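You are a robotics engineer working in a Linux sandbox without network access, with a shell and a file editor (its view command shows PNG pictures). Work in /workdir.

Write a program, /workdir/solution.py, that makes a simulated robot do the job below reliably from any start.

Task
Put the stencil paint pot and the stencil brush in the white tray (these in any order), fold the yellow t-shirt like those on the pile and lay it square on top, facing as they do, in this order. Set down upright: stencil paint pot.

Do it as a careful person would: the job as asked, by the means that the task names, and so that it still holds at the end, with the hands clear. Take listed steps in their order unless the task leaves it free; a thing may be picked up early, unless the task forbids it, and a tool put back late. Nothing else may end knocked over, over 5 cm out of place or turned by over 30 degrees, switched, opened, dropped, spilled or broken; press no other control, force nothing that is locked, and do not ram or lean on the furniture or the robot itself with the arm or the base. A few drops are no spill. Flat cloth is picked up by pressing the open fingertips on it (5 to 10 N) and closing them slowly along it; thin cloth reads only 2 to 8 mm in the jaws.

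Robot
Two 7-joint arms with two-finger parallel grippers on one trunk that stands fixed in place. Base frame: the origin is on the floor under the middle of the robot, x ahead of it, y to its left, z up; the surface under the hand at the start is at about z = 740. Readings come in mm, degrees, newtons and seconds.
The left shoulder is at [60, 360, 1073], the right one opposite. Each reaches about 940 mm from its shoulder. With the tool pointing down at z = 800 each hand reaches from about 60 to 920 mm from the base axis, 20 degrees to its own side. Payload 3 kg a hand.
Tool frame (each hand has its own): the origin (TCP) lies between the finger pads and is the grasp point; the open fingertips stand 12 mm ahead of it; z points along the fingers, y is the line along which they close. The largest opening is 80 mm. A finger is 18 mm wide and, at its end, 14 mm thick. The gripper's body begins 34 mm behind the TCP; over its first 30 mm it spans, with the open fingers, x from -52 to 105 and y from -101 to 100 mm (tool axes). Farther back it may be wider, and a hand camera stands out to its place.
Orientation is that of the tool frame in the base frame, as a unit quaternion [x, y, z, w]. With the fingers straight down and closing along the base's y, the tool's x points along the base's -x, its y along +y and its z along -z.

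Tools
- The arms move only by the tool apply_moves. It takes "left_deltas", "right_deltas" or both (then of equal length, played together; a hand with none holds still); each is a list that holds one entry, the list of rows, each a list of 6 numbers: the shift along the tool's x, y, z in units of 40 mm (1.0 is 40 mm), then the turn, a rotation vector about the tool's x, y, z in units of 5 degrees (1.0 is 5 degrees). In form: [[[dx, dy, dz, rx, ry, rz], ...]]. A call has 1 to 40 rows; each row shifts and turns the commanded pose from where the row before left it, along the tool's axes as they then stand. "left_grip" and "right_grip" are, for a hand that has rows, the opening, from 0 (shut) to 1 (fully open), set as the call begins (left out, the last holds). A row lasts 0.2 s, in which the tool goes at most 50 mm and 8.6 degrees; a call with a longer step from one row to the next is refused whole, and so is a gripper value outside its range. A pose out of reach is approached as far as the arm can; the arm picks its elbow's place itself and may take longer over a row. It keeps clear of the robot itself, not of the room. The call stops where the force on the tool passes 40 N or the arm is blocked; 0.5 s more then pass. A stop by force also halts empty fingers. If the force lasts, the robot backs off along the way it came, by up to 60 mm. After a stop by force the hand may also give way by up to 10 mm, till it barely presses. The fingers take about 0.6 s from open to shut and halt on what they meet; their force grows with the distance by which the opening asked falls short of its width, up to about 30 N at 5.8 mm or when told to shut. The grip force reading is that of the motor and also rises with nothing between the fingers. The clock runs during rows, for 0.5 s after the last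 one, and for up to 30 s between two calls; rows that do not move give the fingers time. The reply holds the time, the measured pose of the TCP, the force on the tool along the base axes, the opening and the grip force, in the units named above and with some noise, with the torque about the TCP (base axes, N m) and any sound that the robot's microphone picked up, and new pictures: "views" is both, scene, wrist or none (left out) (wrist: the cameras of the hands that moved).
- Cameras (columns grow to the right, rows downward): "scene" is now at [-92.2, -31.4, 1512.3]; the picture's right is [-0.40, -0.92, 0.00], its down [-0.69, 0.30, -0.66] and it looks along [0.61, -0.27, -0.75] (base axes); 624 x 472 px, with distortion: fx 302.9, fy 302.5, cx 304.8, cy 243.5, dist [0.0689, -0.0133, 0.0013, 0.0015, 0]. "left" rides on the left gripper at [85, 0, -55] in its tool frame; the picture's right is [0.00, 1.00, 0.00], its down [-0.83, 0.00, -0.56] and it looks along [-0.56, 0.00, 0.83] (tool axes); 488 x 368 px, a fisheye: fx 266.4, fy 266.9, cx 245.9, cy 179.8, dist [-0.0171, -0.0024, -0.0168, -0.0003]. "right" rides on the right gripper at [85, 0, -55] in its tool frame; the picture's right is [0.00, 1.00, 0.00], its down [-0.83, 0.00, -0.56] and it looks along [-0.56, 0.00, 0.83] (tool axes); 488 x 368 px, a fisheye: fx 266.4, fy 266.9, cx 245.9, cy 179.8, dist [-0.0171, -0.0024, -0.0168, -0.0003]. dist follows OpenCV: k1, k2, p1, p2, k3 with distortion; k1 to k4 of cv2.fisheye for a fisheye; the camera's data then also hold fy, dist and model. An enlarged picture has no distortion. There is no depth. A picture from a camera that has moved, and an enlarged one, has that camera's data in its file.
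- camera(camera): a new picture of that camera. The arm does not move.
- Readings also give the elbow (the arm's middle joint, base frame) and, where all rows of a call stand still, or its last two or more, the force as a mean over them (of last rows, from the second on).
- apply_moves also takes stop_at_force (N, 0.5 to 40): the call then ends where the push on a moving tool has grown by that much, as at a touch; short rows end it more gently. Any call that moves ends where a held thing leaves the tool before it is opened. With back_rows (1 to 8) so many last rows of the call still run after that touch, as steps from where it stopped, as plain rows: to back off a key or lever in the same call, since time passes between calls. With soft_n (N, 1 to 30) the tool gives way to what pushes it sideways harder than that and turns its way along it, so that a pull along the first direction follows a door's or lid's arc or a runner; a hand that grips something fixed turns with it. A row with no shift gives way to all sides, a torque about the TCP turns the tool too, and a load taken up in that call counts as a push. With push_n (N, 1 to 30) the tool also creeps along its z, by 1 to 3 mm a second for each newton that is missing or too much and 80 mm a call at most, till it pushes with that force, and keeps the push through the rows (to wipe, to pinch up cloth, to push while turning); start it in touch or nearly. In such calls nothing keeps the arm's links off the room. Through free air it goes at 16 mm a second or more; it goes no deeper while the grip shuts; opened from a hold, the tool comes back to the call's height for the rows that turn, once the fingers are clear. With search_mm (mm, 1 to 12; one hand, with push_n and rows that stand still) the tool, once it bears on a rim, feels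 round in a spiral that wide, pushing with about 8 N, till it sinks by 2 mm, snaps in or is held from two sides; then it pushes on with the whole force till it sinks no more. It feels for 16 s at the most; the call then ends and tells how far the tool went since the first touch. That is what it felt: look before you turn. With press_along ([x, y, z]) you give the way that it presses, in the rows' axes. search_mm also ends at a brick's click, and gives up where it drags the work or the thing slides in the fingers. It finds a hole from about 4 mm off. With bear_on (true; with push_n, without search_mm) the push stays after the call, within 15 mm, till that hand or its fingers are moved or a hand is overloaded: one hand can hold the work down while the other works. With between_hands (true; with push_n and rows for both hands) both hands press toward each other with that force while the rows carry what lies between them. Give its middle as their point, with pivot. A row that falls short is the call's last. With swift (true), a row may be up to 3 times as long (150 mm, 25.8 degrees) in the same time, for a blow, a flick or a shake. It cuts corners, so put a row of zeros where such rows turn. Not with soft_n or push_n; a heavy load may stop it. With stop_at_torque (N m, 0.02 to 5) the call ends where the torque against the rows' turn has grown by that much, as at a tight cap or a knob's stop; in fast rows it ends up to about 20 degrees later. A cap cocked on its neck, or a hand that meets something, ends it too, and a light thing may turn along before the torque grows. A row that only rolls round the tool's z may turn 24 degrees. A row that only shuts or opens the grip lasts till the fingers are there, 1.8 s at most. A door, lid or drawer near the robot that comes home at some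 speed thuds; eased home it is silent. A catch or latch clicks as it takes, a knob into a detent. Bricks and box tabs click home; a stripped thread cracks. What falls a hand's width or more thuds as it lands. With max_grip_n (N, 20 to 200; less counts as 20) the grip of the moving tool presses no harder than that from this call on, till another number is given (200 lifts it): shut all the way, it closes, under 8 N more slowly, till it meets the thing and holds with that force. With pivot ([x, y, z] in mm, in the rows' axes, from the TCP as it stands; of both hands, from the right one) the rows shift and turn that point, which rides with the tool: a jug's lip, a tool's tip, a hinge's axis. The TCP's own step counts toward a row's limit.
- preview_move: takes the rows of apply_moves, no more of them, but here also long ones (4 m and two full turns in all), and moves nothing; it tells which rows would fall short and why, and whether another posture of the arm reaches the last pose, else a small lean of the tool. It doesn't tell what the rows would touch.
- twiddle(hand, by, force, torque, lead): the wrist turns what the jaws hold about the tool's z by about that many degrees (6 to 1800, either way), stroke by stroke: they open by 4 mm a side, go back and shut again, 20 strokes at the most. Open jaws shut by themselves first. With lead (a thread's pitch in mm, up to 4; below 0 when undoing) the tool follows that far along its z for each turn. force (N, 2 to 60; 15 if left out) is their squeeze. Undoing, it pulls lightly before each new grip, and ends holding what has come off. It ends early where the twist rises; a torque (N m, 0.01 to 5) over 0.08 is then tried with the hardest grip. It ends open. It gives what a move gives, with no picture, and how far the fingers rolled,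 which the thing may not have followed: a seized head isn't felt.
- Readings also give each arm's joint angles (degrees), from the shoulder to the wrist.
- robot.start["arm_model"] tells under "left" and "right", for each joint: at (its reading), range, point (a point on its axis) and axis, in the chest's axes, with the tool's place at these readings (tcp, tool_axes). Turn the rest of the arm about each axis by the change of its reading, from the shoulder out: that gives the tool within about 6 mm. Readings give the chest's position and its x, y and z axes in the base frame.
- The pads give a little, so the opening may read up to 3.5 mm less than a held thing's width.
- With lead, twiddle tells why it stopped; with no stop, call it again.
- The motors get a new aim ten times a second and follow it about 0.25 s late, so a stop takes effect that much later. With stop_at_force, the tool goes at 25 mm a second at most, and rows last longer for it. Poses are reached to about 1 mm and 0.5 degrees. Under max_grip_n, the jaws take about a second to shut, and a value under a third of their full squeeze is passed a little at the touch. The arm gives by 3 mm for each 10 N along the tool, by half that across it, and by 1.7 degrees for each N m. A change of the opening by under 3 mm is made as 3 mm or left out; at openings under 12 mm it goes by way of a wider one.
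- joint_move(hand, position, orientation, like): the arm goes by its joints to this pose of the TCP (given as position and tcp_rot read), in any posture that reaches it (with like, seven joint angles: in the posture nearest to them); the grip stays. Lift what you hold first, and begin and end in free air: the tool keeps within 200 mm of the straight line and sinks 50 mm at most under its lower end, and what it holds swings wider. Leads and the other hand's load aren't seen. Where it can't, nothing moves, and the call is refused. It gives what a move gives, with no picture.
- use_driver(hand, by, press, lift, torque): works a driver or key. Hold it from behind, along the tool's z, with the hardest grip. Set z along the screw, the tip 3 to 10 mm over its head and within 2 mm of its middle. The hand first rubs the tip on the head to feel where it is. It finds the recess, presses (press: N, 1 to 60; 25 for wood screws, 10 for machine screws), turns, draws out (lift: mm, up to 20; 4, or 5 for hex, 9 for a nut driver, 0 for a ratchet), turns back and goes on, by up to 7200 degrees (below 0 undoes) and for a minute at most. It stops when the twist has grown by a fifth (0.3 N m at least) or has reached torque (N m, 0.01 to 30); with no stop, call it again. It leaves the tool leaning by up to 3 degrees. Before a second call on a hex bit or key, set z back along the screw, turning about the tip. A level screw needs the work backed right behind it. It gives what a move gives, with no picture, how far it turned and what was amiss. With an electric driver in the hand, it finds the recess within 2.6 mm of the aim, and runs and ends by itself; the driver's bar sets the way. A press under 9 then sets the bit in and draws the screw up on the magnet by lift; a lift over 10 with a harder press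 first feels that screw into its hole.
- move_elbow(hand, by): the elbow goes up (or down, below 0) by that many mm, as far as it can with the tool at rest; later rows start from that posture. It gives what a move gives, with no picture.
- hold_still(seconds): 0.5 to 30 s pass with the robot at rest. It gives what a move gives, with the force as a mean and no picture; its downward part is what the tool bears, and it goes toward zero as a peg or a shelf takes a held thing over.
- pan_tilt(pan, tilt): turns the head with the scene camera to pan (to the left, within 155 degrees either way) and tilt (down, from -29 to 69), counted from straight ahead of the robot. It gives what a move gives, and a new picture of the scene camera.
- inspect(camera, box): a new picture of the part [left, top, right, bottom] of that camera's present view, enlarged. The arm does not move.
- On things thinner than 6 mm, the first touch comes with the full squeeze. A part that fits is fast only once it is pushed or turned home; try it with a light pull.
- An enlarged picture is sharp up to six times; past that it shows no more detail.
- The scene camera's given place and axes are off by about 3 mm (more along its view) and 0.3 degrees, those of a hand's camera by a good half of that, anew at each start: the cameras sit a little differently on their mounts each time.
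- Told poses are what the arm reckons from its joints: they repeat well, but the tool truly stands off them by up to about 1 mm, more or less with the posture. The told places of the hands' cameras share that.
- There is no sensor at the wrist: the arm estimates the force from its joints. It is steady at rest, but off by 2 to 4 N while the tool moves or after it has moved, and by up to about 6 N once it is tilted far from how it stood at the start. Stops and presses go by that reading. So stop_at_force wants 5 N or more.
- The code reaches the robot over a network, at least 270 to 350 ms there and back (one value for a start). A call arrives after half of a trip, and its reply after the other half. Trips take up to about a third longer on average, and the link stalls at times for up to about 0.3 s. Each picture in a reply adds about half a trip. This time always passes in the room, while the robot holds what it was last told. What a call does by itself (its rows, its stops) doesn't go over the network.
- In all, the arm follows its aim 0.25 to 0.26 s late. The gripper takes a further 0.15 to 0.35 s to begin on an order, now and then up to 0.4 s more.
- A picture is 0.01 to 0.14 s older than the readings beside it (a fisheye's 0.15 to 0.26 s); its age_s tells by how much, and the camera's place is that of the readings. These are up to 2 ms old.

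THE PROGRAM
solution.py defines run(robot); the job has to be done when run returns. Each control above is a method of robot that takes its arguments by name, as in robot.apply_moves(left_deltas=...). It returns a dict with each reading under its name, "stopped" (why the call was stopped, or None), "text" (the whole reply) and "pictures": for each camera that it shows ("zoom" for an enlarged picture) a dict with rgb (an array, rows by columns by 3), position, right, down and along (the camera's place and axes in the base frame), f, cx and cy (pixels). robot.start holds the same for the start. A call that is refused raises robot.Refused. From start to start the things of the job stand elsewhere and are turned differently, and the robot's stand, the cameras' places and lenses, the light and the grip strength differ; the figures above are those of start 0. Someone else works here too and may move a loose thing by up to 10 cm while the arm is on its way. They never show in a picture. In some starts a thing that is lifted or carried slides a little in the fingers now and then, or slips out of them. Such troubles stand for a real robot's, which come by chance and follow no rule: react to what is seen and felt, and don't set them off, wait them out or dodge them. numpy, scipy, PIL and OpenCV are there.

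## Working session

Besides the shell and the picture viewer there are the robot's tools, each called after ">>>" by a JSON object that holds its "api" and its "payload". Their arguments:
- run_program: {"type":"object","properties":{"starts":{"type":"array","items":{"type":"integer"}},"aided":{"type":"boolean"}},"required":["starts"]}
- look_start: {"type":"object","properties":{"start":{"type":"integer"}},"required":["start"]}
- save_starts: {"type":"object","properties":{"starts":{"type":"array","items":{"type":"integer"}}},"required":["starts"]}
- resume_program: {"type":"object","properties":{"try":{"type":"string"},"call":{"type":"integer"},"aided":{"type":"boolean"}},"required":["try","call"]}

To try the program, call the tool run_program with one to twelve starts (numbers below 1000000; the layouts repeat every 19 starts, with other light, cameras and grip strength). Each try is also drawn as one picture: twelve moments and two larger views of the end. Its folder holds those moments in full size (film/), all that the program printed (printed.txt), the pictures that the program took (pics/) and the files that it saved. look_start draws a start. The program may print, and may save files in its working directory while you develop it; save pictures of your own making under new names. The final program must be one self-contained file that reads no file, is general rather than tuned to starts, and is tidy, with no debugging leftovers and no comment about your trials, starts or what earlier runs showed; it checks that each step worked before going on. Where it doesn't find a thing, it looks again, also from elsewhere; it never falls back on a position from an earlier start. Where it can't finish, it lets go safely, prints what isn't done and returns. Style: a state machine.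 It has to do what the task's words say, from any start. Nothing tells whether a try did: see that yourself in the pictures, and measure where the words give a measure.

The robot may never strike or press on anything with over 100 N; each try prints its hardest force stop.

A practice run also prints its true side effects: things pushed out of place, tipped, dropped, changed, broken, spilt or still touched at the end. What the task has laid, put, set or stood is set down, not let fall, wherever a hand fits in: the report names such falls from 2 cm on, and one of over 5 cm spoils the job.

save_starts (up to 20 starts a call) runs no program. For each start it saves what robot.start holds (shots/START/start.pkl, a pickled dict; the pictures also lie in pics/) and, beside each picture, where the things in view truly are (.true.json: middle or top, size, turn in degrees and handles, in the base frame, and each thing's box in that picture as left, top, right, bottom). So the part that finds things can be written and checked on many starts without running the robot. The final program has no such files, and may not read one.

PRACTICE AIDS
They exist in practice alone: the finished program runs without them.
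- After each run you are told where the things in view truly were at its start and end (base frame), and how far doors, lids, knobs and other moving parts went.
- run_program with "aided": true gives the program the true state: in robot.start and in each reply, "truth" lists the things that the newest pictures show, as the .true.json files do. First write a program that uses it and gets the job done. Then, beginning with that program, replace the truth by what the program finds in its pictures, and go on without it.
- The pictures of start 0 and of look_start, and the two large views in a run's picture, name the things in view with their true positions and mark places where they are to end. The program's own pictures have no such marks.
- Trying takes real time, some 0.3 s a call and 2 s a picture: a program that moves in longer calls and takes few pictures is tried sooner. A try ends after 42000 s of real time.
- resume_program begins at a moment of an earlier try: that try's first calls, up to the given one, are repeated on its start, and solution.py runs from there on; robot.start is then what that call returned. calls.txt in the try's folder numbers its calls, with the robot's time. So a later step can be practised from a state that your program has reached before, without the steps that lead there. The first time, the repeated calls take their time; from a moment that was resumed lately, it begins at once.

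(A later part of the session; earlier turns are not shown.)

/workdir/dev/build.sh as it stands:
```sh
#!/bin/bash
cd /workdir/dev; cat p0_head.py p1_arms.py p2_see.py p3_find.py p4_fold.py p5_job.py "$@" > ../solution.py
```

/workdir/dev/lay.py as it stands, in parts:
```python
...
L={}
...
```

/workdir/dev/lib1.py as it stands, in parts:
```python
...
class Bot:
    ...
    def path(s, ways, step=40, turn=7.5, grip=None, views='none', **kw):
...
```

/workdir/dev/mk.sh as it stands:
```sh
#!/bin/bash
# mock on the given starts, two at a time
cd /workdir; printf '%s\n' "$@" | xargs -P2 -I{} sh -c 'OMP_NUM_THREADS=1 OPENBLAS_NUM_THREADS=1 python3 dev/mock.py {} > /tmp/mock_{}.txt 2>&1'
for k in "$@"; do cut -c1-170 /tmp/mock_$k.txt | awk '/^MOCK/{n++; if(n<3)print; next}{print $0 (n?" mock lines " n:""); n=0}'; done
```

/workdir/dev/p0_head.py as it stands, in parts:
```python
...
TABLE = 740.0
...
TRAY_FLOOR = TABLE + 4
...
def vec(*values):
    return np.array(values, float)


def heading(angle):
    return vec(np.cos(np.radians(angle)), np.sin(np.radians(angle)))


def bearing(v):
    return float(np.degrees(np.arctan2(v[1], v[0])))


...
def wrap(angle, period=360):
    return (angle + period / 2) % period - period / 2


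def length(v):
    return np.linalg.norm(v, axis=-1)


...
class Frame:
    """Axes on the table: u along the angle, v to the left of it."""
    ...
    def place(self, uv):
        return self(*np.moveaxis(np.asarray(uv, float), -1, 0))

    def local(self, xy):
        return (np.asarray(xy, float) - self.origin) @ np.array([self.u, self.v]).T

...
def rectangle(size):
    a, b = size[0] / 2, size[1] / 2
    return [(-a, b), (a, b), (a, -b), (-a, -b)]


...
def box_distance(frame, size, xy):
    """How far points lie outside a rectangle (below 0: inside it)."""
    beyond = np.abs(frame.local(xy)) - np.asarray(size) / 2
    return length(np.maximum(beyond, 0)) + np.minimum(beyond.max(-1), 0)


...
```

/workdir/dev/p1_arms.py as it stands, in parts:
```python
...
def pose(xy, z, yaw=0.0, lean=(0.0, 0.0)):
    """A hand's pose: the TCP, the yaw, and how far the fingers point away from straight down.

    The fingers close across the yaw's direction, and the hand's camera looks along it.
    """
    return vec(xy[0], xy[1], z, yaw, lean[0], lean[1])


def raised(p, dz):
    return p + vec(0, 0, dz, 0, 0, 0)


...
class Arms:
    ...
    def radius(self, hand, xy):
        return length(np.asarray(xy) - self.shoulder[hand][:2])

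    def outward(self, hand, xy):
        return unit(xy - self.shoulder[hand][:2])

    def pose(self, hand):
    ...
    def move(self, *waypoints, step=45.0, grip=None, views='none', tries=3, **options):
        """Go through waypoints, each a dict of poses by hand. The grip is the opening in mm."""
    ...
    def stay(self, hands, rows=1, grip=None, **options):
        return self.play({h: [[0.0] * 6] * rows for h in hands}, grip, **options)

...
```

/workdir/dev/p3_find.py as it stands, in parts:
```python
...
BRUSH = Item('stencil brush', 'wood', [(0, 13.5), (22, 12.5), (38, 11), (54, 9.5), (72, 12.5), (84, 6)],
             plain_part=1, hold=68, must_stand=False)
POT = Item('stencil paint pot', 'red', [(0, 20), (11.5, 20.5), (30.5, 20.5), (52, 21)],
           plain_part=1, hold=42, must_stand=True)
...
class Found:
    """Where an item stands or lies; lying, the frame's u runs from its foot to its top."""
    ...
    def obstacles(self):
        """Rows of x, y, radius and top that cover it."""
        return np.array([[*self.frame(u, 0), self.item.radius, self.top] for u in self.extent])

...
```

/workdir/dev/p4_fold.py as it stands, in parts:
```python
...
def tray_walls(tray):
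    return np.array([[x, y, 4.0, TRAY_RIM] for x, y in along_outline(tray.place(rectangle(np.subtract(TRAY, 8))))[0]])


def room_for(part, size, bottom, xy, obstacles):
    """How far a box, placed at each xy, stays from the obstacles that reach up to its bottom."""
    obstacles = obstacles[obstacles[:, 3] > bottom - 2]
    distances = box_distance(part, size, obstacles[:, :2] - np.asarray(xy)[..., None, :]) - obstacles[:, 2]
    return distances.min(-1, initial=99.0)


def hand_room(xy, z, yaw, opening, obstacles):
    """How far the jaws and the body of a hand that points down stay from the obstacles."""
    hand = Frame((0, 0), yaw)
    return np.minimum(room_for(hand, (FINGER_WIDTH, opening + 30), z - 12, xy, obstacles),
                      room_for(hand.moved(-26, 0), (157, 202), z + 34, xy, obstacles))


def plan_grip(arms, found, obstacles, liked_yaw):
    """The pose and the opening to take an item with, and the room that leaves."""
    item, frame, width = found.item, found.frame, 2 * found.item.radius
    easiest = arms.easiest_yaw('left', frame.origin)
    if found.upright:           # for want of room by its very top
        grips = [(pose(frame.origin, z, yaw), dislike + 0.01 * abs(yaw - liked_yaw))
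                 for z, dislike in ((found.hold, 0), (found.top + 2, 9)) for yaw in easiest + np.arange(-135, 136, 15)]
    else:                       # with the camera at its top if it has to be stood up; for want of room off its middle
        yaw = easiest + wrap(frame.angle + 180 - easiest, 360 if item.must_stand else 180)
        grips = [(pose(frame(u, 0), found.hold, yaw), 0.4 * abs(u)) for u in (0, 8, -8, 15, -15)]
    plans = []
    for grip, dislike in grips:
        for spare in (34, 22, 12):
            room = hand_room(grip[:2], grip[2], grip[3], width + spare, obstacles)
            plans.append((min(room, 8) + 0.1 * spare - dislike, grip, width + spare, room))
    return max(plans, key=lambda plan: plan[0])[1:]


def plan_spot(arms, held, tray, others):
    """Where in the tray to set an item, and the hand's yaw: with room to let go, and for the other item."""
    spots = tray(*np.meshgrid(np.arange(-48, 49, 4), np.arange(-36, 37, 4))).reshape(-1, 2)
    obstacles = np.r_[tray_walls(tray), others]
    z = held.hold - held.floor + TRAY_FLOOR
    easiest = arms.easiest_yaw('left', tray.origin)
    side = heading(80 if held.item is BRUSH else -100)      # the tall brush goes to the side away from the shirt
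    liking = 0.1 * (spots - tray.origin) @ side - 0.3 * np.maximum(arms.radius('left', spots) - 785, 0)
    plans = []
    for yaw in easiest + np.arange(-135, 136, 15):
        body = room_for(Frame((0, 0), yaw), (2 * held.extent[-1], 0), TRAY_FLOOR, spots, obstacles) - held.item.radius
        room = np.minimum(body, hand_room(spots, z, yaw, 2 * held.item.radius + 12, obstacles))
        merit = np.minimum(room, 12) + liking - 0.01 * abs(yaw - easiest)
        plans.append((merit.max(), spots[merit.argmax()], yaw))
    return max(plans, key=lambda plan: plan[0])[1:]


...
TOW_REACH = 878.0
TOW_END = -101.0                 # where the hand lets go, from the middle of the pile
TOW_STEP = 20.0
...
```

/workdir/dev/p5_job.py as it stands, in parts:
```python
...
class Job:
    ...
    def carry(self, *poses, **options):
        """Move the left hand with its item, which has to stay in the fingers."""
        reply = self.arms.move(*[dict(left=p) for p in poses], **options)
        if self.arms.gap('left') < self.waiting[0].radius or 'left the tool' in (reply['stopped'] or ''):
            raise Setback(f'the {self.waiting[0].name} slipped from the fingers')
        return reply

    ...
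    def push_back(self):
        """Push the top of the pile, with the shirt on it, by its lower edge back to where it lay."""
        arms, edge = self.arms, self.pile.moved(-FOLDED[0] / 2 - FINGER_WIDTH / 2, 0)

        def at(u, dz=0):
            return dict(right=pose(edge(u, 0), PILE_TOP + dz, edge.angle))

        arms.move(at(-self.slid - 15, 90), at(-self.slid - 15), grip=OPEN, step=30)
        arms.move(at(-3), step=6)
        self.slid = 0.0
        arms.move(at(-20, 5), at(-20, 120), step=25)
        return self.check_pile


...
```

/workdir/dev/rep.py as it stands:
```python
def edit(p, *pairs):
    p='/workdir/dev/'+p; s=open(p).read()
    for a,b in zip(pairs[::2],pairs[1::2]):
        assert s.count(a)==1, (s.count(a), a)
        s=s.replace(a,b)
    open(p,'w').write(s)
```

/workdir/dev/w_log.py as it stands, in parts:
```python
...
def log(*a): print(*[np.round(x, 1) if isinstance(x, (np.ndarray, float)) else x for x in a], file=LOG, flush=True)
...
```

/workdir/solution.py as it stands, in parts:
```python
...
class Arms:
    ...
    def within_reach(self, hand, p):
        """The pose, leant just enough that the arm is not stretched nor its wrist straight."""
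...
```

View /tmp/m.png

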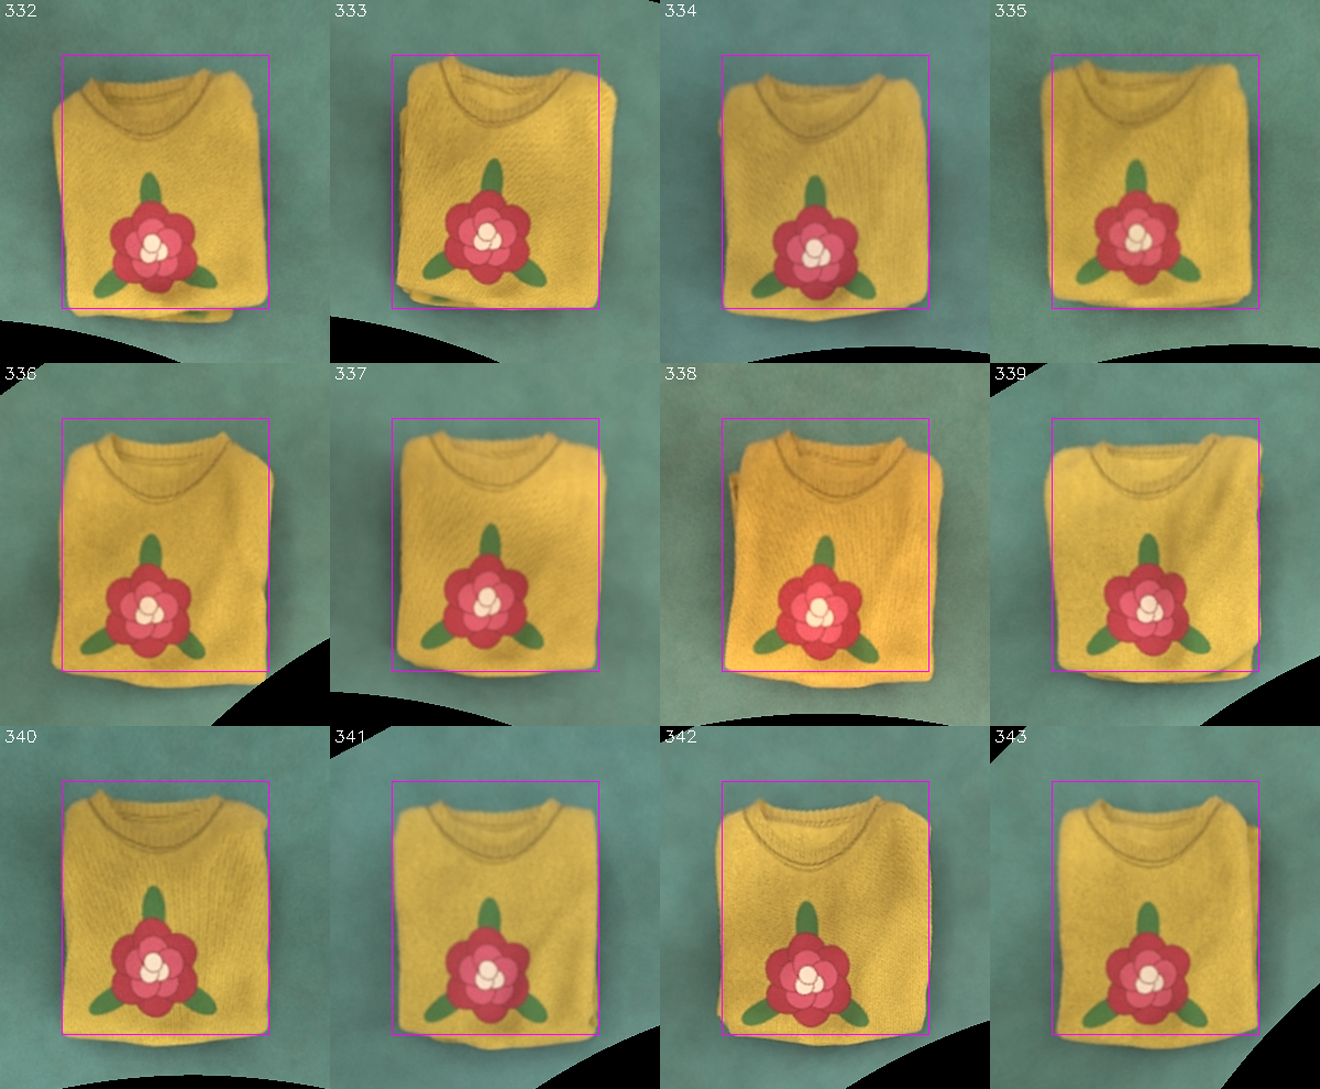

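```bash
cd /workdir; grep -n -E "STATE|RAISED|item|STOP|NOTE" runs/034_start338/log.txt | sed -n 1,45p | cut -c1-190; ls runs/034_start338/pics | head -30 | tr '\n' ' '; sed -n '/^class Found/,/^def find_item/p' dev/p3_find.py
```

```text
1:STATE look_around
5:   item stencil paint pot (True, '[537.2  65.8] 5.5') truth ([534.0, 64.0, 766.0], 0) ERR 3.7
6:   item stencil brush (True, '[496.4 184.7] 5.9') truth ([494.0, 182.0, 782.0], 0) ERR 3.6
7:STATE pick_up
9:   item stencil paint pot (True, '[536.8  67.5] 6.3') truth ([534.0, 64.0, 766.0], 0) ERR 4.5
11:   item stencil paint pot (True, '[536.7  67.3] 6.7') truth ([534.0, 64.0, 766.0], 0) ERR 4.2
15:STATE put_in_tray
18:   10 apply t 26.1 w57 | l 812 139 786 0 0 -0 F0.0 gap 41.3 q [12 68  8 -8 60] el [ 281 1117] STOP stopped in row 10 (left hand): the force on the tool changed by as muc
20:STATE check_tray
23:   item stencil paint pot (True, '[812.6 138.8] 6.8') truth ([809.0, 138.0, 770.0], 0) ERR 3.7
25:STATE pick_up
27:   item stencil brush (True, '[497.5 181.6] 7.9') truth ([494.0, 182.0, 782.0], 0) ERR 3.5
29:   item stencil brush (True, '[497.5 182.2] -0.7') truth ([494.0, 182.0, 782.0], 0) ERR 3.5
33:STATE put_in_tray
34:   19 apply t 46.6 w91 | l 718 267 858 -64 -0 0 F0.2 gap 0.0 q [ -8  37  18 -15  46] el [ 369 1278] STOP stopped in row 10 (left hand): the held thing left the tool; the comma left
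35:RAISED Setback('the stencil brush slipped from the fingers')
40:STATE look_for_item
42:   item stencil brush (False, '[662.6 180.8] 266.5') truth ([659.0, 177.0, 753.0], 91) ERR 5.2
43:STATE pick_up
45:   item stencil brush (False, '[660.7 177.9] 269.2') truth ([659.0, 177.0, 753.0], 91) ERR 2.0
47:   item stencil brush (False, '[661.6 177.8] 269.3') truth ([659.0, 177.0, 753.0], 91) ERR 2.7
51:STATE put_in_tray
53:   30 apply t 72.9 w144 | l 844 201 779 -135 4 -1 F-0.3 gap 23.9 q [  0  72  22 -25  57] el [ 328 1098] STOP stopped in row 1 (left hand): the force on the tool changed by as much
55:STATE check_tray
58:   item stencil paint pot (True, '[811.9 142.4] 1.6') truth ([809.0, 142.0, 770.0], 0) ERR 2.9
59:   item stencil brush (False, '[843.2 199.4] 221.3') truth ([840.0, 203.0, 770.0], 119) ERR 4.8
61:STATE prepare_fold
67:STATE draw_nearer
74:STATE fold_first_side
85:STATE check_first_side
89:STATE fold_second_side
99:STATE check_second_side
104:STATE fold_hem
120:STATE check_fold
136:STATE line_up
145:STATE line_up
147:STATE turn_over
155:STATE tow
158:STATE draw_on
161:STATE draw_on
164:STATE draw_on
167:STATE draw_on
170:STATE draw_on
173:STATE draw_on
176:STATE draw_on
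000_left.json 000_left.png 000_right.json 000_right.png 000_scene.json 000_scene.png 001_scene.json 001_scene.png 002_left.json 002_left.png 002_right.json 002_right.png 002_scene.json 002_scene.png 003_left.json 003_left.png 004_left.json 004_left.png 010_left.json 010_left.png 017_left.json 017_left.png 018_left.json 018_left.png 020_left.json 020_left.png 025_left.json 025_left.png 030_left.json 030_left.png class Found:
    """Where an item stands or lies; lying, the frame's u runs from its foot to its top."""

    def __init__(self, item, upright, frame, floor):
        self.item, self.upright, self.frame, self.floor = item, upright, frame, floor
        self.top = floor + (item.length if upright else 2 * item.radius)
        self.hold = floor + (item.hold if upright else max(item.radius + 2, 19))
        self.extent = [0.0] if upright else np.linspace(-1, 1, 5) * (item.length / 2 - 0.7 * item.radius)

    def obstacles(self):
        """Rows of x, y, radius and top that cover it."""
        return np.array([[*self.frame(u, 0), self.item.radius, self.top] for u in self.extent])

    def as_wanted(self, tray):
        return box_distance(tray, TRAY, self.frame.origin) < -12 and (self.upright or not self.item.must_stand)


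def without_near_walls(view, tray):
    """The view less the walls that hide what is in the tray."""
    for side, (along, across) in enumerate((TRAY, TRAY[::-1]) * 2):
        wall = tray.moved(0, 0, 90 * side).moved(along / 2 - 2, 0)
        if wall.local(view.position[:2])[0] > 0:
            view = view.without(wall.place(rectangle((5, across))), TRAY_RIM)
    return view


def find_item(view, item, tray, region):
```

```bash
cd /workdir; rm -f /tmp/m.png; python3 - <<'E'
from PIL import Image
import glob
P=[p for p in sorted(glob.glob('runs/034_start338/pics/*_left.png')) if 20<=int(p.split('/')[-1][:3])<=34]
print(P)
ims=[Image.open(p) for p in P[-3:]]
m=Image.new('RGB',(488*len(ims),368))
for i,im in enumerate(ims): m.paste(im,(488*i,0))
m.save('/tmp/m.png')
E
sed -n 47,60p runs/034_start338/log.txt | cut -c1-220
```

```text
['runs/034_start338/pics/020_left.png', 'runs/034_start338/pics/025_left.png', 'runs/034_start338/pics/030_left.png', 'runs/034_start338/pics/031_left.png', 'runs/034_start338/pics/033_left.png']
   item stencil brush (False, '[661.6 177.8] 269.3') truth ([659.0, 177.0, 753.0], 91) ERR 2.7
   26 apply t 62.6 w118 | l 662 178 810 -90 0 0 F-0.1 gap 61.0 q [  0  37  18 -19  37] el [ 337 1277] 
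   27 apply t 65.5 w122 | l 661 177 759 -90 0 -0 F1.0 gap 61.0 q [  1  44  16 -20  32] el [ 333 1248] 
   28 apply t 67.1 w126 | l 660 177 759 -91 -0 -0 F-0.1 gap 24.0 q [  1  44  16 -20  33] el [ 334 1247] 
STATE put_in_tray
   29 apply t 70.2 w136 | l 845 202 810 -135 3 -1 F-0.8 gap 24.0 q [  0  70  23 -25  61] el [ 329 1112]  left
   30 apply t 72.9 w144 | l 844 201 779 -135 4 -1 F-0.3 gap 23.9 q [  0  72  22 -25  57] el [ 328 1098] STOP stopped in row 1 (left hand): the force on the tool changed by as much
   31 apply t 74.3 w149 | l 844 201 779 -135 4 -1 F-0.1 gap 37.9 q [  0  72  22 -25  57] el [ 328 1098] 
STATE check_tray
   32 apply t 75.8 w151 | l 844 201 890 -135 4 -1 F-1.6 gap 37.9 q [ -1  61  24 -24  64] el [ 334 1162] 
   33 apply t 79.0 w158 | l 820 171 940 -60 0 0 F-1.9 gap 79.6 q [  7  55  14 -12  72] el [ 305 1188]  left
   item stencil paint pot (True, '[811.9 142.4] 1.6') truth ([809.0, 142.0, 770.0], 0) ERR 2.9
   item stencil brush (False, '[843.2 199.4] 221.3') truth ([840.0, 203.0, 770.0], 119) ERR 4.8
tray [828.1 159. ] -78.0 [826.0, 158.0, 760.0]
```

View /tmp/m.png

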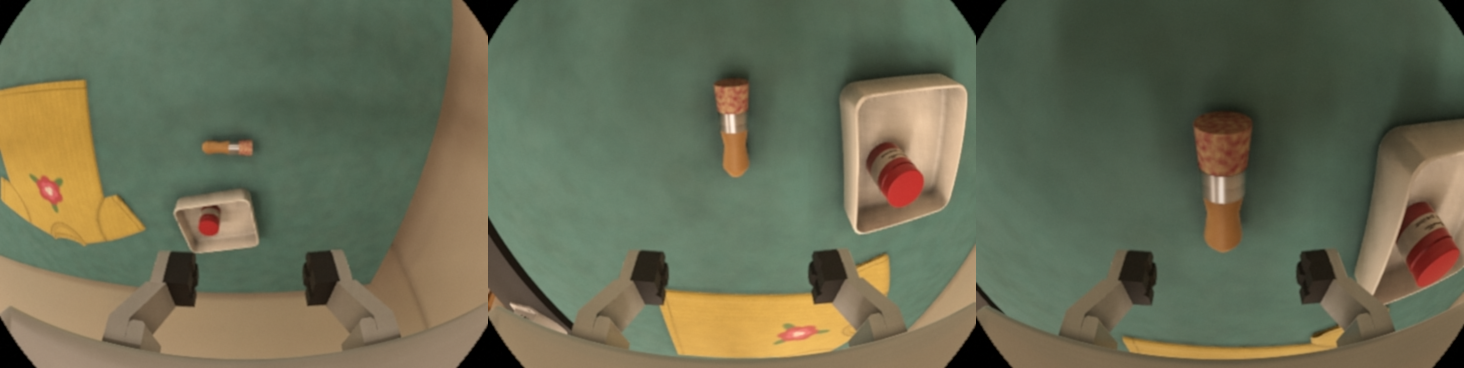

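```bash
cd /workdir; rm -f /tmp/m.png; python3 - <<'E'
from PIL import Image
import glob
P=[p for p in sorted(glob.glob('runs/034_start338/pics/*_left.png')) if 34<=int(p.split('/')[-1][:3])][:2]
print(P)
ims=[Image.open(p).resize((732,552)) for p in P]
m=Image.new('RGB',(732*len(ims),552))
for i,im in enumerate(ims): m.paste(im,(732*i,0))
m.save('/tmp/m.png')
E
sed -n '/^def find_item/,/^def find_tray/p' dev/p3_find.py | head -70; grep -n "^POT\|^BRUSH\|^class Item" -A3 dev/p3_find.py
```

```text
['runs/034_start338/pics/038_left.png', 'runs/034_start338/pics/043_left.png']
def find_item(view, item, tray, region):
    """The item at whichever patch of its colour it matches best, standing or lying; or None."""
    level = TABLE + item.length / 2
    plane = Map([view], *region, level, cell=3.0)
    patches, _ = ndimage.label(plane[item.standing.colour] > 0.5)
    sizes = np.bincount(patches.ravel())[1:] * plane.cell ** 2
    fits = []
    for patch in [i + 1 for i in np.argsort(-sizes) if 150 < sizes[i] < 9000][:4]:
        ray = np.r_[plane.xy[patches == patch].mean(0), level] - view.position
        for shape, angles in ((item.standing, [0]), (item.lying, range(0, 360, 20))):
            xy = (view.position + ray * (TABLE + shape.middle[2] - view.position[2]) / ray[2])[:2]
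            floor = TRAY_FLOOR if box_distance(tray, TRAY, xy) < 0 else TABLE
            starts = [Frame(xy + (dx, dy), angle).moved(-shape.middle[0], 0) for angle in angles
                      for dx, dy in ((0, 0), (7, 0), (-7, 0), (0, 7), (0, -7))]
            frame, match, quality = shape.fit(view if floor == TABLE else without_near_walls(view, tray), starts, floor)
            if quality > 0.3:
                fits.append((match * (1.1 if shape.upright else 1), Found(item, shape.upright, frame, floor)))
    return max(fits, key=lambda fit: fit[0])[1] if fits else None


def find_tray(view, region):
48:class Item:
49-    """A round thing to put in the tray, given by its radius at some heights and where it has its colour."""
50-
51-    def __init__(self, name, colour, profile, plain_part, hold, must_stand):
--
61:BRUSH = Item('stencil brush', 'wood', [(0, 13.5), (22, 12.5), (38, 11), (54, 9.5), (72, 12.5), (84, 6)],
62-             plain_part=1, hold=68, must_stand=False)
63:POT = Item('stencil paint pot', 'red', [(0, 20), (11.5, 20.5), (30.5, 20.5), (52, 21)],
64-           plain_part=1, hold=42, must_stand=True)
65-TRAY_SHAPE = Shape('white', [(np.concatenate([at_height(along_outline(rounded(TRAY))[0], z) for z in (0, 40)]), True)])
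66-
```

View /tmp/m.png

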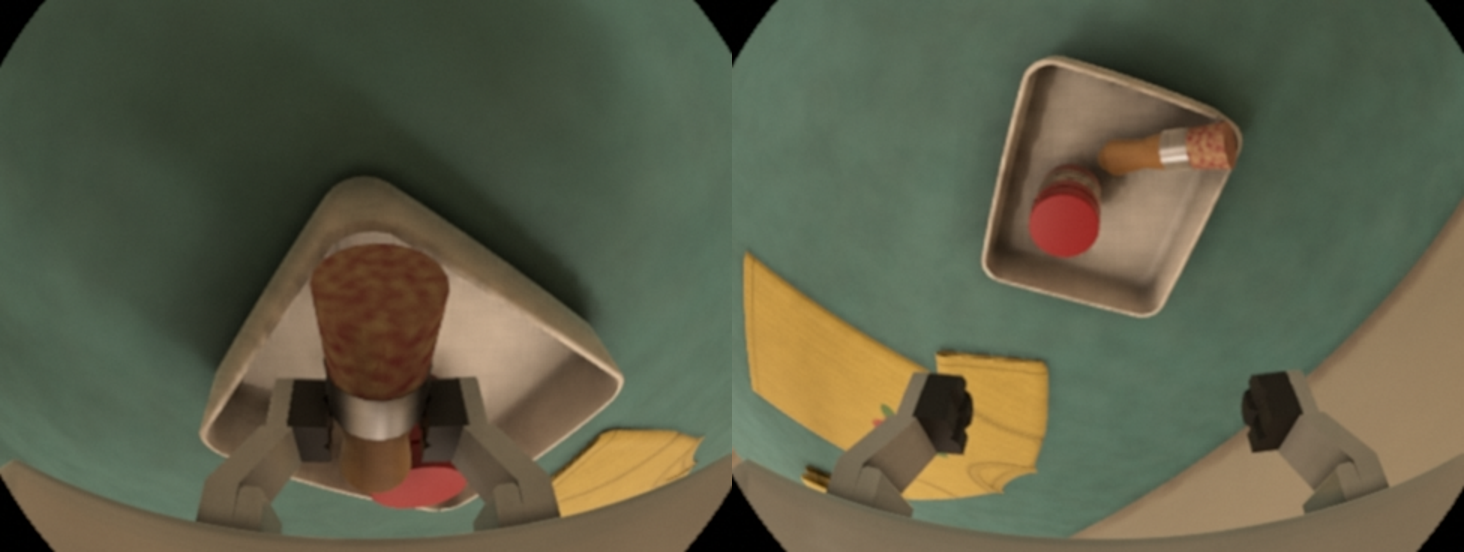

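```bash
cd /workdir/dev; cat > t58.py <<'E'
import sys; sys.path.insert(0,'/workdir/dev')
src=''.join(open(f'/workdir/dev/{p}').read() for p in 'p0_head.py p1_arms.py p2_see.py p3_find.py p4_fold.py'.split()); exec(src)
from lay import L
class A(Arms):
    def __init__(s): s.shoulder={'left':vec(60,360,1073)}
a=A()
for k in range(19):
    t=L[k]['white tray']; tray=Frame(t['centre'][:2],t['yaw'])
    pot=Found(POT,True,Frame((0,0),0),TABLE); sp,y=plan_spot(a,pot,tray,np.array([[0,0,1,800.]])); pot=Found(POT,True,Frame(sp,y),TRAY_FLOOR)
    b=Found(BRUSH,False,Frame((500,0),0),TABLE); s,y=plan_spot(a,b,tray,pot.obstacles()); F=Frame(s,y)
    c=F.place(rectangle((84,27))); wall=-box_distance(tray,(136,116),c).max(); ob=np.r_[tray_walls(tray),pot.obstacles()]
    print(k,'pot',tray.local(sp).round(),'brush',tray.local(s).round(),round(wrap(y-tray.angle,180)),'corner to wall %.0f'%wall,'to pot %.0f'%(box_distance(F,(84,27),sp)-21),'jaws %.0f'%room_for(F,(18,27+12+30),751,(0,0),ob-np.r_[s,0,0]*0 if 0 else ob) if 0 else 'jaws %.0f'%room_for(Frame((0,0),y),(18,69),751,s,ob),'hand %.0f'%hand_room(s,763,y,39,ob),'r %.0f'%a.radius('left',s))
E
python3 t58.py; ls h_tip*; cat h_tip.py 2>/dev/null | head -40
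```

```text
0 pot [32. -0.] brush [-32. -32.] 32 corner to wall -8 to pot 8 jaws -5 hand -5 r 738
1 pot [32.  0.] brush [-32. -24.] 30 corner to wall -7 to pot 5 jaws -0 hand -6 r 714
2 pot [32.  0.] brush [-36.  28.] -42 corner to wall -8 to pot 9 jaws -0 hand -4 r 750
3 pot [  8. -24.] brush [-40.  24.] -52 corner to wall -9 to pot 4 jaws -2 hand -6 r 794
4 pot [32.  0.] brush [-36. -28.] 41 corner to wall -9 to pot 8 jaws 0 hand -4 r 733
5 pot [32. -0.] brush [-32.  28.] -34 corner to wall -6 to pot 6 jaws -2 hand -5 r 701
6 pot [12. 24.] brush [-36. -24.] 45 corner to wall -7 to pot 5 jaws 0 hand -6 r 745
7 pot [-24.   4.] brush [ 32. -32.] -32 corner to wall -8 to pot 4 jaws -5 hand -7 r 769
8 pot [32.  0.] brush [-32.  32.] -31 corner to wall -7 to pot 8 jaws -5 hand -5 r 755
9 pot [32.  0.] brush [-32.  28.] -36 corner to wall -6 to pot 5 jaws -2 hand -5 r 682
10 pot [32.  0.] brush [-32.  32.] -30 corner to wall -7 to pot 8 jaws -5 hand -5 r 713
11 pot [32.  0.] brush [-32. -28.] 39 corner to wall -7 to pot 5 jaws -2 hand -6 r 703
12 pot [32.  0.] brush [-32.  28.] -35 corner to wall -6 to pot 5 jaws -2 hand -5 r 686
13 pot [32.  0.] brush [-32.  32.] -33 corner to wall -8 to pot 8 jaws -5 hand -5 r 681
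14 pot [12. 24.] brush [-36. -24.] 49 corner to wall -7 to pot 5 jaws 0 hand -6 r 637
15 pot [ 12. -24.] brush [-44.  16.] -56 corner to wall -11 to pot 4 jaws -7 hand -9 r 790
16 pot [12. 24.] brush [-36. -28.] 43 corner to wall -9 to pot 8 jaws -0 hand -3 r 637
17 pot [-12.  24.] brush [ 36. -24.] -45 corner to wall -7 to pot 5 jaws 0 hand -6 r 659
18 pot [32. -0.] brush [-32. -32.] 31 corner to wall -7 to pot 8 jaws -5 hand -5 r 700
h_tip.py
h_tip2.py
def HOOK(s, name, nxt):
    if name == 'pick_up' and s.waiting[0] is POT and not hasattr(s, 'tipped'):
        s.tipped = 1; a = s.arms; g = s.gripped
        xy = vec(540, 130) + 50*heading(START*77)
        yaw = bearing(a.outward('left', xy)) - 90 + (START % 3 - 1)*30
        lean = -70*heading(yaw)
        s.carry(raised(g, 70), pose(xy, g[2]+70, yaw), pose(xy, TABLE+62, yaw, lean))
        a.stay(['left'], grip=70); s.holding = set(); p = a.pose('left')
        a.move(dict(left=raised(p, 80)), dict(left=pose(xy, TABLE+200, yaw)))
        return s.look_for_item
    return None if nxt == s.prepare_fold else nxt
```

```bash
cd /workdir/dev; python3 - <<'E'
from rep import edit
edit('p4_fold.py',"""    z = held.hold - held.floor + TRAY_FLOOR
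""","""    z = held.hold - held.floor + TRAY_FLOOR + 4      # the hand's body may just touch what it passes over
""")
E
sed -i 's/hand_room(s,763/hand_room(s,767/' t58.py; python3 t58.py; cat h_tip2.py
```

```text
0 pot [32. -0.] brush [-24.   4.] 47 corner to wall 5 to pot 9 jaws 7 hand 7 r 773
1 pot [32.  0.] brush [-24.  -8.] 60 corner to wall 7 to pot 10 jaws 7 hand 7 r 730
2 pot [32.  0.] brush [-24.   8.] -57 corner to wall 7 to pot 8 jaws 8 hand 8 r 742
3 pot [  8. -24.] brush [-32.   8.] -82 corner to wall 7 to pot 1 jaws 1 hand 1 r 786
4 pot [32.  0.] brush [-24.  -8.] 56 corner to wall 8 to pot 7 jaws 9 hand 9 r 753
5 pot [32. -0.] brush [-24.   0.] -49 corner to wall 6 to pot 8 jaws 8 hand 8 r 682
6 pot [12. 24.] brush [-28.  -8.] 90 corner to wall 8 to pot 5 jaws 3 hand 3 r 746
7 pot [-24.   4.] brush [28. -8.] -62 corner to wall 7 to pot 6 jaws 6 hand 6 r 754
8 pot [32.  0.] brush [-24.  -8.] 59 corner to wall 7 to pot 9 jaws 7 hand 7 r 723
9 pot [32.  0.] brush [-24.  -4.] 54 corner to wall 8 to pot 8 jaws 8 hand 8 r 654
10 pot [32.  0.] brush [-24.   4.] 45 corner to wall 5 to pot 8 jaws 8 hand 8 r 691
11 pot [32.  0.] brush [-24.  -4.] 54 corner to wall 8 to pot 9 jaws 7 hand 7 r 725
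12 pot [32.  0.] brush [-24.  -0.] -50 corner to wall 7 to pot 9 jaws 7 hand 7 r 666
13 pot [32.  0.] brush [-24.  -8.] 57 corner to wall 7 to pot 8 jaws 8 hand 8 r 651
14 pot [12. 24.] brush [-28. -20.] -41 corner to wall -1 to pot 25 jaws 4 hand 4 r 633
15 pot [ 12. -24.] brush [-28.   8.] -86 corner to wall 7 to pot 3 jaws 4 hand 4 r 789
16 pot [12. 24.] brush [-28.  -8.] 88 corner to wall 8 to pot 5 jaws 4 hand 4 r 645
17 pot [-12.  24.] brush [ 12. -20.] -15 corner to wall 12 to pot 2 jaws 2 hand 2 r 681
18 pot [32. -0.] brush [-24.   4.] 46 corner to wall 5 to pot 8 jaws 7 hand 7 r 735
def HOOK(s, name, nxt):
    if name == 'pick_up' and s.waiting[0] is POT and not hasattr(s, 'tipped'):
        s.tipped = 1; a = s.arms; g = s.gripped
        xy = s.tray.origin + 30*heading(-100) + 12*heading(START*77)
        yaw = bearing(a.outward('left', xy)) - 90 + (START % 3 - 1)*20
        lean = -66*heading(yaw)
        s.carry(raised(g, 70), pose(g[:2], g[2]+90, yaw), pose(xy, TABLE+150, yaw, lean), pose(xy+22*heading(yaw), TABLE+84, yaw, lean))
        a.stay(['left'], grip=70); s.holding = set(); p = a.pose('left')
        a.move(dict(left=raised(p, 100)), dict(left=pose(xy, TABLE+200, yaw)))
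        return s.look_for_item
    return None if nxt == s.prepare_fold else nxt
```

```bash
cd /workdir/dev; cat >> t58.py <<'E'
    b=Found(BRUSH,True,Frame((500,0),0),TABLE); s,y=plan_spot(a,b,tray,pot.obstacles())
    print('      upright brush',(s-tray.origin).round(),'pot',(sp-tray.origin).round(),'r %.0f'%a.radius('left',sp),'room %.0f'%hand_room(s,812,y,39,ob),'to pot %.0f'%(length(s-sp)-34.5),'wall %.0f'%(-box_distance(tray,(136,116),s)-13.5))
E
python3 t58.py | grep -A1 -E "^(3|6|7|14|15|16|17) " | grep -v '^--'; python3 - <<'E'
from rep import edit
edit('p4_fold.py',"""    plans = []
    for yaw in easiest + np.arange(-135, 136, 15):
        body =""","""    if held.item is POT:                                    # at one end, it leaves room for a brush that lies
        liking += 0.2 * np.abs(tray.local(spots)[:, 0])
    plans = []
    for yaw in easiest + np.arange(-135, 136, 15):
        body =""")
E
echo; python3 t58.py
```

```text
3 pot [  8. -24.] brush [-32.   8.] -82 corner to wall 7 to pot 1 jaws 1 hand 1 r 786
      upright brush [-2. 42.] pot [-20. -15.] r 784 room 99 to pot 26 wall 14
6 pot [12. 24.] brush [-28.  -8.] 90 corner to wall 8 to pot 5 jaws 3 hand 3 r 746
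      upright brush [35. 37.] pot [ -9. -25.] r 727 room 99 to pot 42 wall 13
7 pot [-24.   4.] brush [28. -8.] -62 corner to wall 7 to pot 6 jaws 6 hand 6 r 754
      upright brush [ 7. 51.] pot [  9. -23.] r 784 room 99 to pot 39 wall 13
14 pot [12. 24.] brush [-28. -20.] -41 corner to wall -1 to pot 25 jaws 4 hand 4 r 633
      upright brush [14. 49.] pot [  4. -27.] r 632 room 99 to pot 42 wall 13
15 pot [ 12. -24.] brush [-28.   8.] -86 corner to wall 7 to pot 3 jaws 4 hand 4 r 789
      upright brush [ 0. 41.] pot [-21. -16.] r 778 room 99 to pot 27 wall 14
16 pot [12. 24.] brush [-28.  -8.] 88 corner to wall 8 to pot 5 jaws 4 hand 4 r 645
      upright brush [23. 46.] pot [ -1. -27.] r 640 room 99 to pot 42 wall 13
17 pot [-12.  24.] brush [ 12. -20.] -15 corner to wall 12 to pot 2 jaws 2 hand 2 r 681
      upright brush [-27.  44.] pot [  3. -27.] r 693 room 99 to pot 42 wall 12

0 pot [32. -0.] brush [-24.   4.] 47 corner to wall 5 to pot 9 jaws 7 hand 7 r 773
      upright brush [-7. 48.] pot [-15. -29.] r 768 room 99 to pot 43 wall 14
1 pot [32.  0.] brush [-24.  -8.] 60 corner to wall 7 to pot 10 jaws 7 hand 7 r 730
      upright brush [-15.  46.] pot [ -9. -31.] r 739 room 99 to pot 43 wall 14
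2 pot [32.  0.] brush [-24.   8.] -57 corner to wall 7 to pot 8 jaws 8 hand 8 r 742
      upright brush [ 5. 51.] pot [ 17. -27.] r 774 room 99 to pot 44 wall 12
3 pot [-32.   0.] brush [ 16. -20.] 23 corner to wall 8 to pot 3 jaws 3 hand 3 r 792
      upright brush [-20. -15.] pot [-10.  30.] r 779 room 99 to pot 12 wall 20
4 pot [32.  0.] brush [-24.  -8.] 56 corner to wall 8 to pot 7 jaws 9 hand 9 r 753
      upright brush [29. 36.] pot [ -4. -32.] r 766 room 99 to pot 41 wall 15
5 pot [32. -0.] brush [-24.   0.] -49 corner to wall 6 to pot 8 jaws 8 hand 8 r 682
      upright brush [19. 48.] pot [  9. -31.] r 713 room 99 to pot 44 wall 13
6 pot [32. -0.] brush [-24.  -8.] 60 corner to wall 7 to pot 10 jaws 7 hand 7 r 742
      upright brush [35. 37.] pot [-32.  -4.] r 698 room 99 to pot 44 wall 13
7 pot [-24.   4.] brush [28. -8.] -62 corner to wall 7 to pot 6 jaws 6 hand 6 r 754
      upright brush [ 7. 51.] pot [  9. -23.] r 784 room 99 to pot 39 wall 13
8 pot [32.  0.] brush [-24.  -8.] 59 corner to wall 7 to pot 9 jaws 7 hand 7 r 723
      upright brush [23. 43.] pot [  4. -32.] r 759 room 99 to pot 43 wall 14
9 pot [32.  0.] brush [-24.  -4.] 54 corner to wall 8 to pot 8 jaws 8 hand 8 r 654
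      upright brush [21. 44.] pot [  5. -32.] r 678 room 99 to pot 43 wall 15
10 pot [32.  0.] brush [-24.   4.] 45 corner to wall 5 to pot 8 jaws 8 hand 8 r 691
      upright brush [19. 45.] pot [  7. -31.] r 716 room 99 to pot 43 wall 15
11 pot [32.  0.] brush [-24.  -4.] 54 corner to wall 8 to pot 9 jaws 7 hand 7 r 725
      upright brush [-11.  48.] pot [-12. -30.] r 721 room 99 to pot 43 wall 14
12 pot [32.  0.] brush [-24.  -0.] -50 corner to wall 7 to pot 9 jaws 7 hand 7 r 666
      upright brush [16. 49.] pot [ 11. -30.] r 699 room 99 to pot 44 wall 12
13 pot [32.  0.] brush [-24.  -8.] 57 corner to wall 7 to pot 8 jaws 8 hand 8 r 651
      upright brush [20. 45.] pot [  6. -31.] r 688 room 99 to pot 43 wall 14
14 pot [32. -0.] brush [-24.   0.] 49 corner to wall 6 to pot 8 jaws 8 hand 8 r 643
      upright brush [14. 49.] pot [-26. -18.] r 601 room 99 to pot 44 wall 13
15 pot [ 12. -24.] brush [-28.   8.] -86 corner to wall 7 to pot 3 jaws 4 hand 4 r 789
      upright brush [ 0. 41.] pot [-21. -16.] r 778 room 99 to pot 27 wall 14
16 pot [32.  0.] brush [-24.  -8.] 58 corner to wall 7 to pot 9 jaws 8 hand 8 r 642
      upright brush [23. 46.] pot [-29. -14.] r 609 room 99 to pot 44 wall 13
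17 pot [-32.   0.] brush [24. -8.] -60 corner to wall 7 to pot 10 jaws 7 hand 7 r 666
      upright brush [-27.  44.] pot [ 30. -11.] r 718 room 99 to pot 44 wall 12
18 pot [32. -0.] brush [-24.   4.] 46 corner to wall 5 to pot 8 jaws 7 hand 7 r 735
      upright brush [-18.  45.] pot [ -7. -31.] r 731 room 99 to pot 43 wall 15
```

```bash
cd /workdir/dev; python3 - <<'E'
from rep import edit
edit('p4_fold.py',"liking += 0.2 * np.abs(tray.local(spots)[:, 0])","liking += 0.2 * tray.local(spots)[:, 0] * np.sign(tray.u @ side)")
edit('p4_fold.py',"TOW_END = -101.0 ","TOW_END = -98.0  ")
edit('p5_job.py',"arms.move(at(-3), step=6)","arms.move(at(0), step=6)")
E
python3 t58.py | grep -A1 -E "^(3|6|7|14|15|16|17) " | grep -v '^--'
cat > h_tip3.py <<'E'
# lays the brush on its side on the table once it has been picked up, to practise the lying case
def HOOK(s, name, nxt):
    if name == 'pick_up' and s.waiting[0] is BRUSH and nxt == s.put_in_tray and not hasattr(s, 'tipped'):
        s.tipped = 1; a = s.arms; g = s.gripped
        xy = vec(540, 150) + 40*heading(START*77)
        yaw = bearing(a.outward('left', xy)) - 90 + (START % 3 - 1)*30
        lean = -66*heading(yaw)
        s.carry(raised(g, 60), pose(xy, g[2]+60, yaw), pose(xy, TABLE+62, yaw, lean))
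        a.stay(['left'], grip=70); s.holding = set(); p = a.pose('left')
        a.move(dict(left=raised(p, 80)), dict(left=pose(xy, TABLE+200, yaw)))
        return s.look_for_item
    if nxt == s.prepare_fold:
        for n in ('stencil brush', 'stencil paint pot', 'white tray'): log('END', n, TRUTH[n]['centre'], TRUTH[n]['tilt'])
        return None
    return nxt
E
./build.sh w_log.py h_tip3.py; ./mk.sh 3 6
```

```text
3 pot [ 12. -24.] brush [-32.  12.] 53 corner to wall -0 to pot 22 jaws 1 hand 1 r 789
      upright brush [-2. 42.] pot [-19. -19.] r 786 room 99 to pot 29 wall 14
6 pot [32. -0.] brush [-24.  -8.] 60 corner to wall 7 to pot 10 jaws 7 hand 7 r 742
      upright brush [35. 37.] pot [-32.  -4.] r 698 room 99 to pot 44 wall 13
7 pot [-24.   4.] brush [28. -8.] -62 corner to wall 7 to pot 6 jaws 6 hand 6 r 754
      upright brush [ 7. 51.] pot [  9. -23.] r 784 room 99 to pot 39 wall 13
14 pot [32. -0.] brush [-24.   0.] 49 corner to wall 6 to pot 8 jaws 8 hand 8 r 643
      upright brush [14. 49.] pot [-26. -18.] r 601 room 99 to pot 44 wall 13
15 pot [ 12. -24.] brush [-28.   8.] -86 corner to wall 7 to pot 3 jaws 4 hand 4 r 789
      upright brush [ 0. 41.] pot [-21. -16.] r 778 room 99 to pot 27 wall 14
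16 pot [32.  0.] brush [-24.  -8.] 58 corner to wall 7 to pot 9 jaws 8 hand 8 r 642
      upright brush [23. 46.] pot [-29. -14.] r 609 room 99 to pot 44 wall 13
17 pot [-32.   0.] brush [24. -8.] -60 corner to wall 7 to pot 10 jaws 7 hand 7 r 666
      upright brush [-27.  44.] pot [ 30. -11.] r 718 room 99 to pot 44 wall 12
Not done: fold the t-shirt; lay the t-shirt square on the pile
start 3 calls 32 t 65 elbow y (363, 27, 1265) z (1104, 9, 'left')
Not done: fold the t-shirt; lay the t-shirt square on the pile
start 6 calls 32 t 67 elbow y (370, 22, 1397) z (1179, 29, 'left')
```

```bash
cd /workdir/dev; python3 - <<'E'
from rep import edit
edit('p4_fold.py',"arms.radius('left', spots) - 785, 0)","arms.radius('left', spots) - 797, 0)")
E
python3 t58.py | grep -A1 -E "^(3|7|15) " | grep -v '^--'; cat > /tmp/a.py <<'E'
import sys; sys.path.insert(0,'/workdir')
from solution import *
class A(Arms):
    def __init__(s): s.shoulder={'right':vec(60,-360,1073)}
a=A()
for r in (780,790,797,805): print(r,[float(a.within_reach('right',pose((60+r,-360),z,0))[4].round(1)) for z in (763,786,812)])
E
./build.sh;  python3 /tmp/a.py; ./build.sh w_log.py h_tip3.py; ./mk.sh 3 15
```

```text
3 pot [ 16. -12.] brush [-32.   4.] -67 corner to wall 7 to pot 3 jaws 1 hand 1 r 782
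      upright brush [10. 46.] pot [ -6. -19.] r 798 room 99 to pot 32 wall 15
7 pot [-32.  -0.] brush [24.  8.] 58 corner to wall 7 to pot 9 jaws 8 hand 8 r 746
      upright brush [ 7. 51.] pot [ 16. -27.] r 793 room 99 to pot 44 wall 13
15 pot [32.  0.] brush [-24.   0.] 49 corner to wall 6 to pot 8 jaws 8 hand 8 r 783
      upright brush [12. 43.] pot [  6. -31.] r 808 room 99 to pot 40 wall 14
780 [0.0, 0.0, 0.0]
790 [1.8, 0.8, 0.2]
797 [4.0, 3.0, 2.2]
805 [6.5, 5.5, 4.5]
Not done: fold the t-shirt; lay the t-shirt square on the pile
start 3 calls 32 t 65 elbow y (347, 2, 1398) z (1102, 9, 'left')
Not done: fold the t-shirt; lay the t-shirt square on the pile
start 15 calls 32 t 64 elbow y (382, 18, 1348) z (1094, 9, 'left')
```

```bash
cd /workdir/dev; python3 - <<'E'
from rep import edit
edit('p4_fold.py',"- 0.3 * np.maximum(arms.radius('left', spots) - 797, 0)","- np.maximum(arms.radius('left', spots) - 797, 0)")
E
python3 t58.py | grep -A1 -E "^(3|7|15) " | grep -v '^--'; ./build.sh w_log.py h_tip3.py; ./mk.sh 3 15
```

```text
3 pot [ 12. -24.] brush [-32.  16.] 53 corner to wall -0 to pot 25 jaws 3 hand 3 r 792
      upright brush [10. 46.] pot [-19. -19.] r 786 room 99 to pot 36 wall 15
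7 pot [-32.  -0.] brush [24.  8.] 58 corner to wall 7 to pot 9 jaws 8 hand 8 r 746
      upright brush [ 7. 51.] pot [ 16. -27.] r 793 room 99 to pot 44 wall 13
15 pot [20. -8.] brush [-32.  -0.] -56 corner to wall 1 to pot 4 jaws 2 hand 2 r 780
      upright brush [12. 43.] pot [ -4. -21.] r 795 room 99 to pot 32 wall 14
Not done: fold the t-shirt; lay the t-shirt square on the pile
start 3 calls 32 t 65 elbow y (347, 2, 1398) z (1102, 9, 'left')
Not done: fold the t-shirt; lay the t-shirt square on the pile
start 15 calls 32 t 68 elbow y (362, 22, 1398) z (1103, 9, 'left')
```

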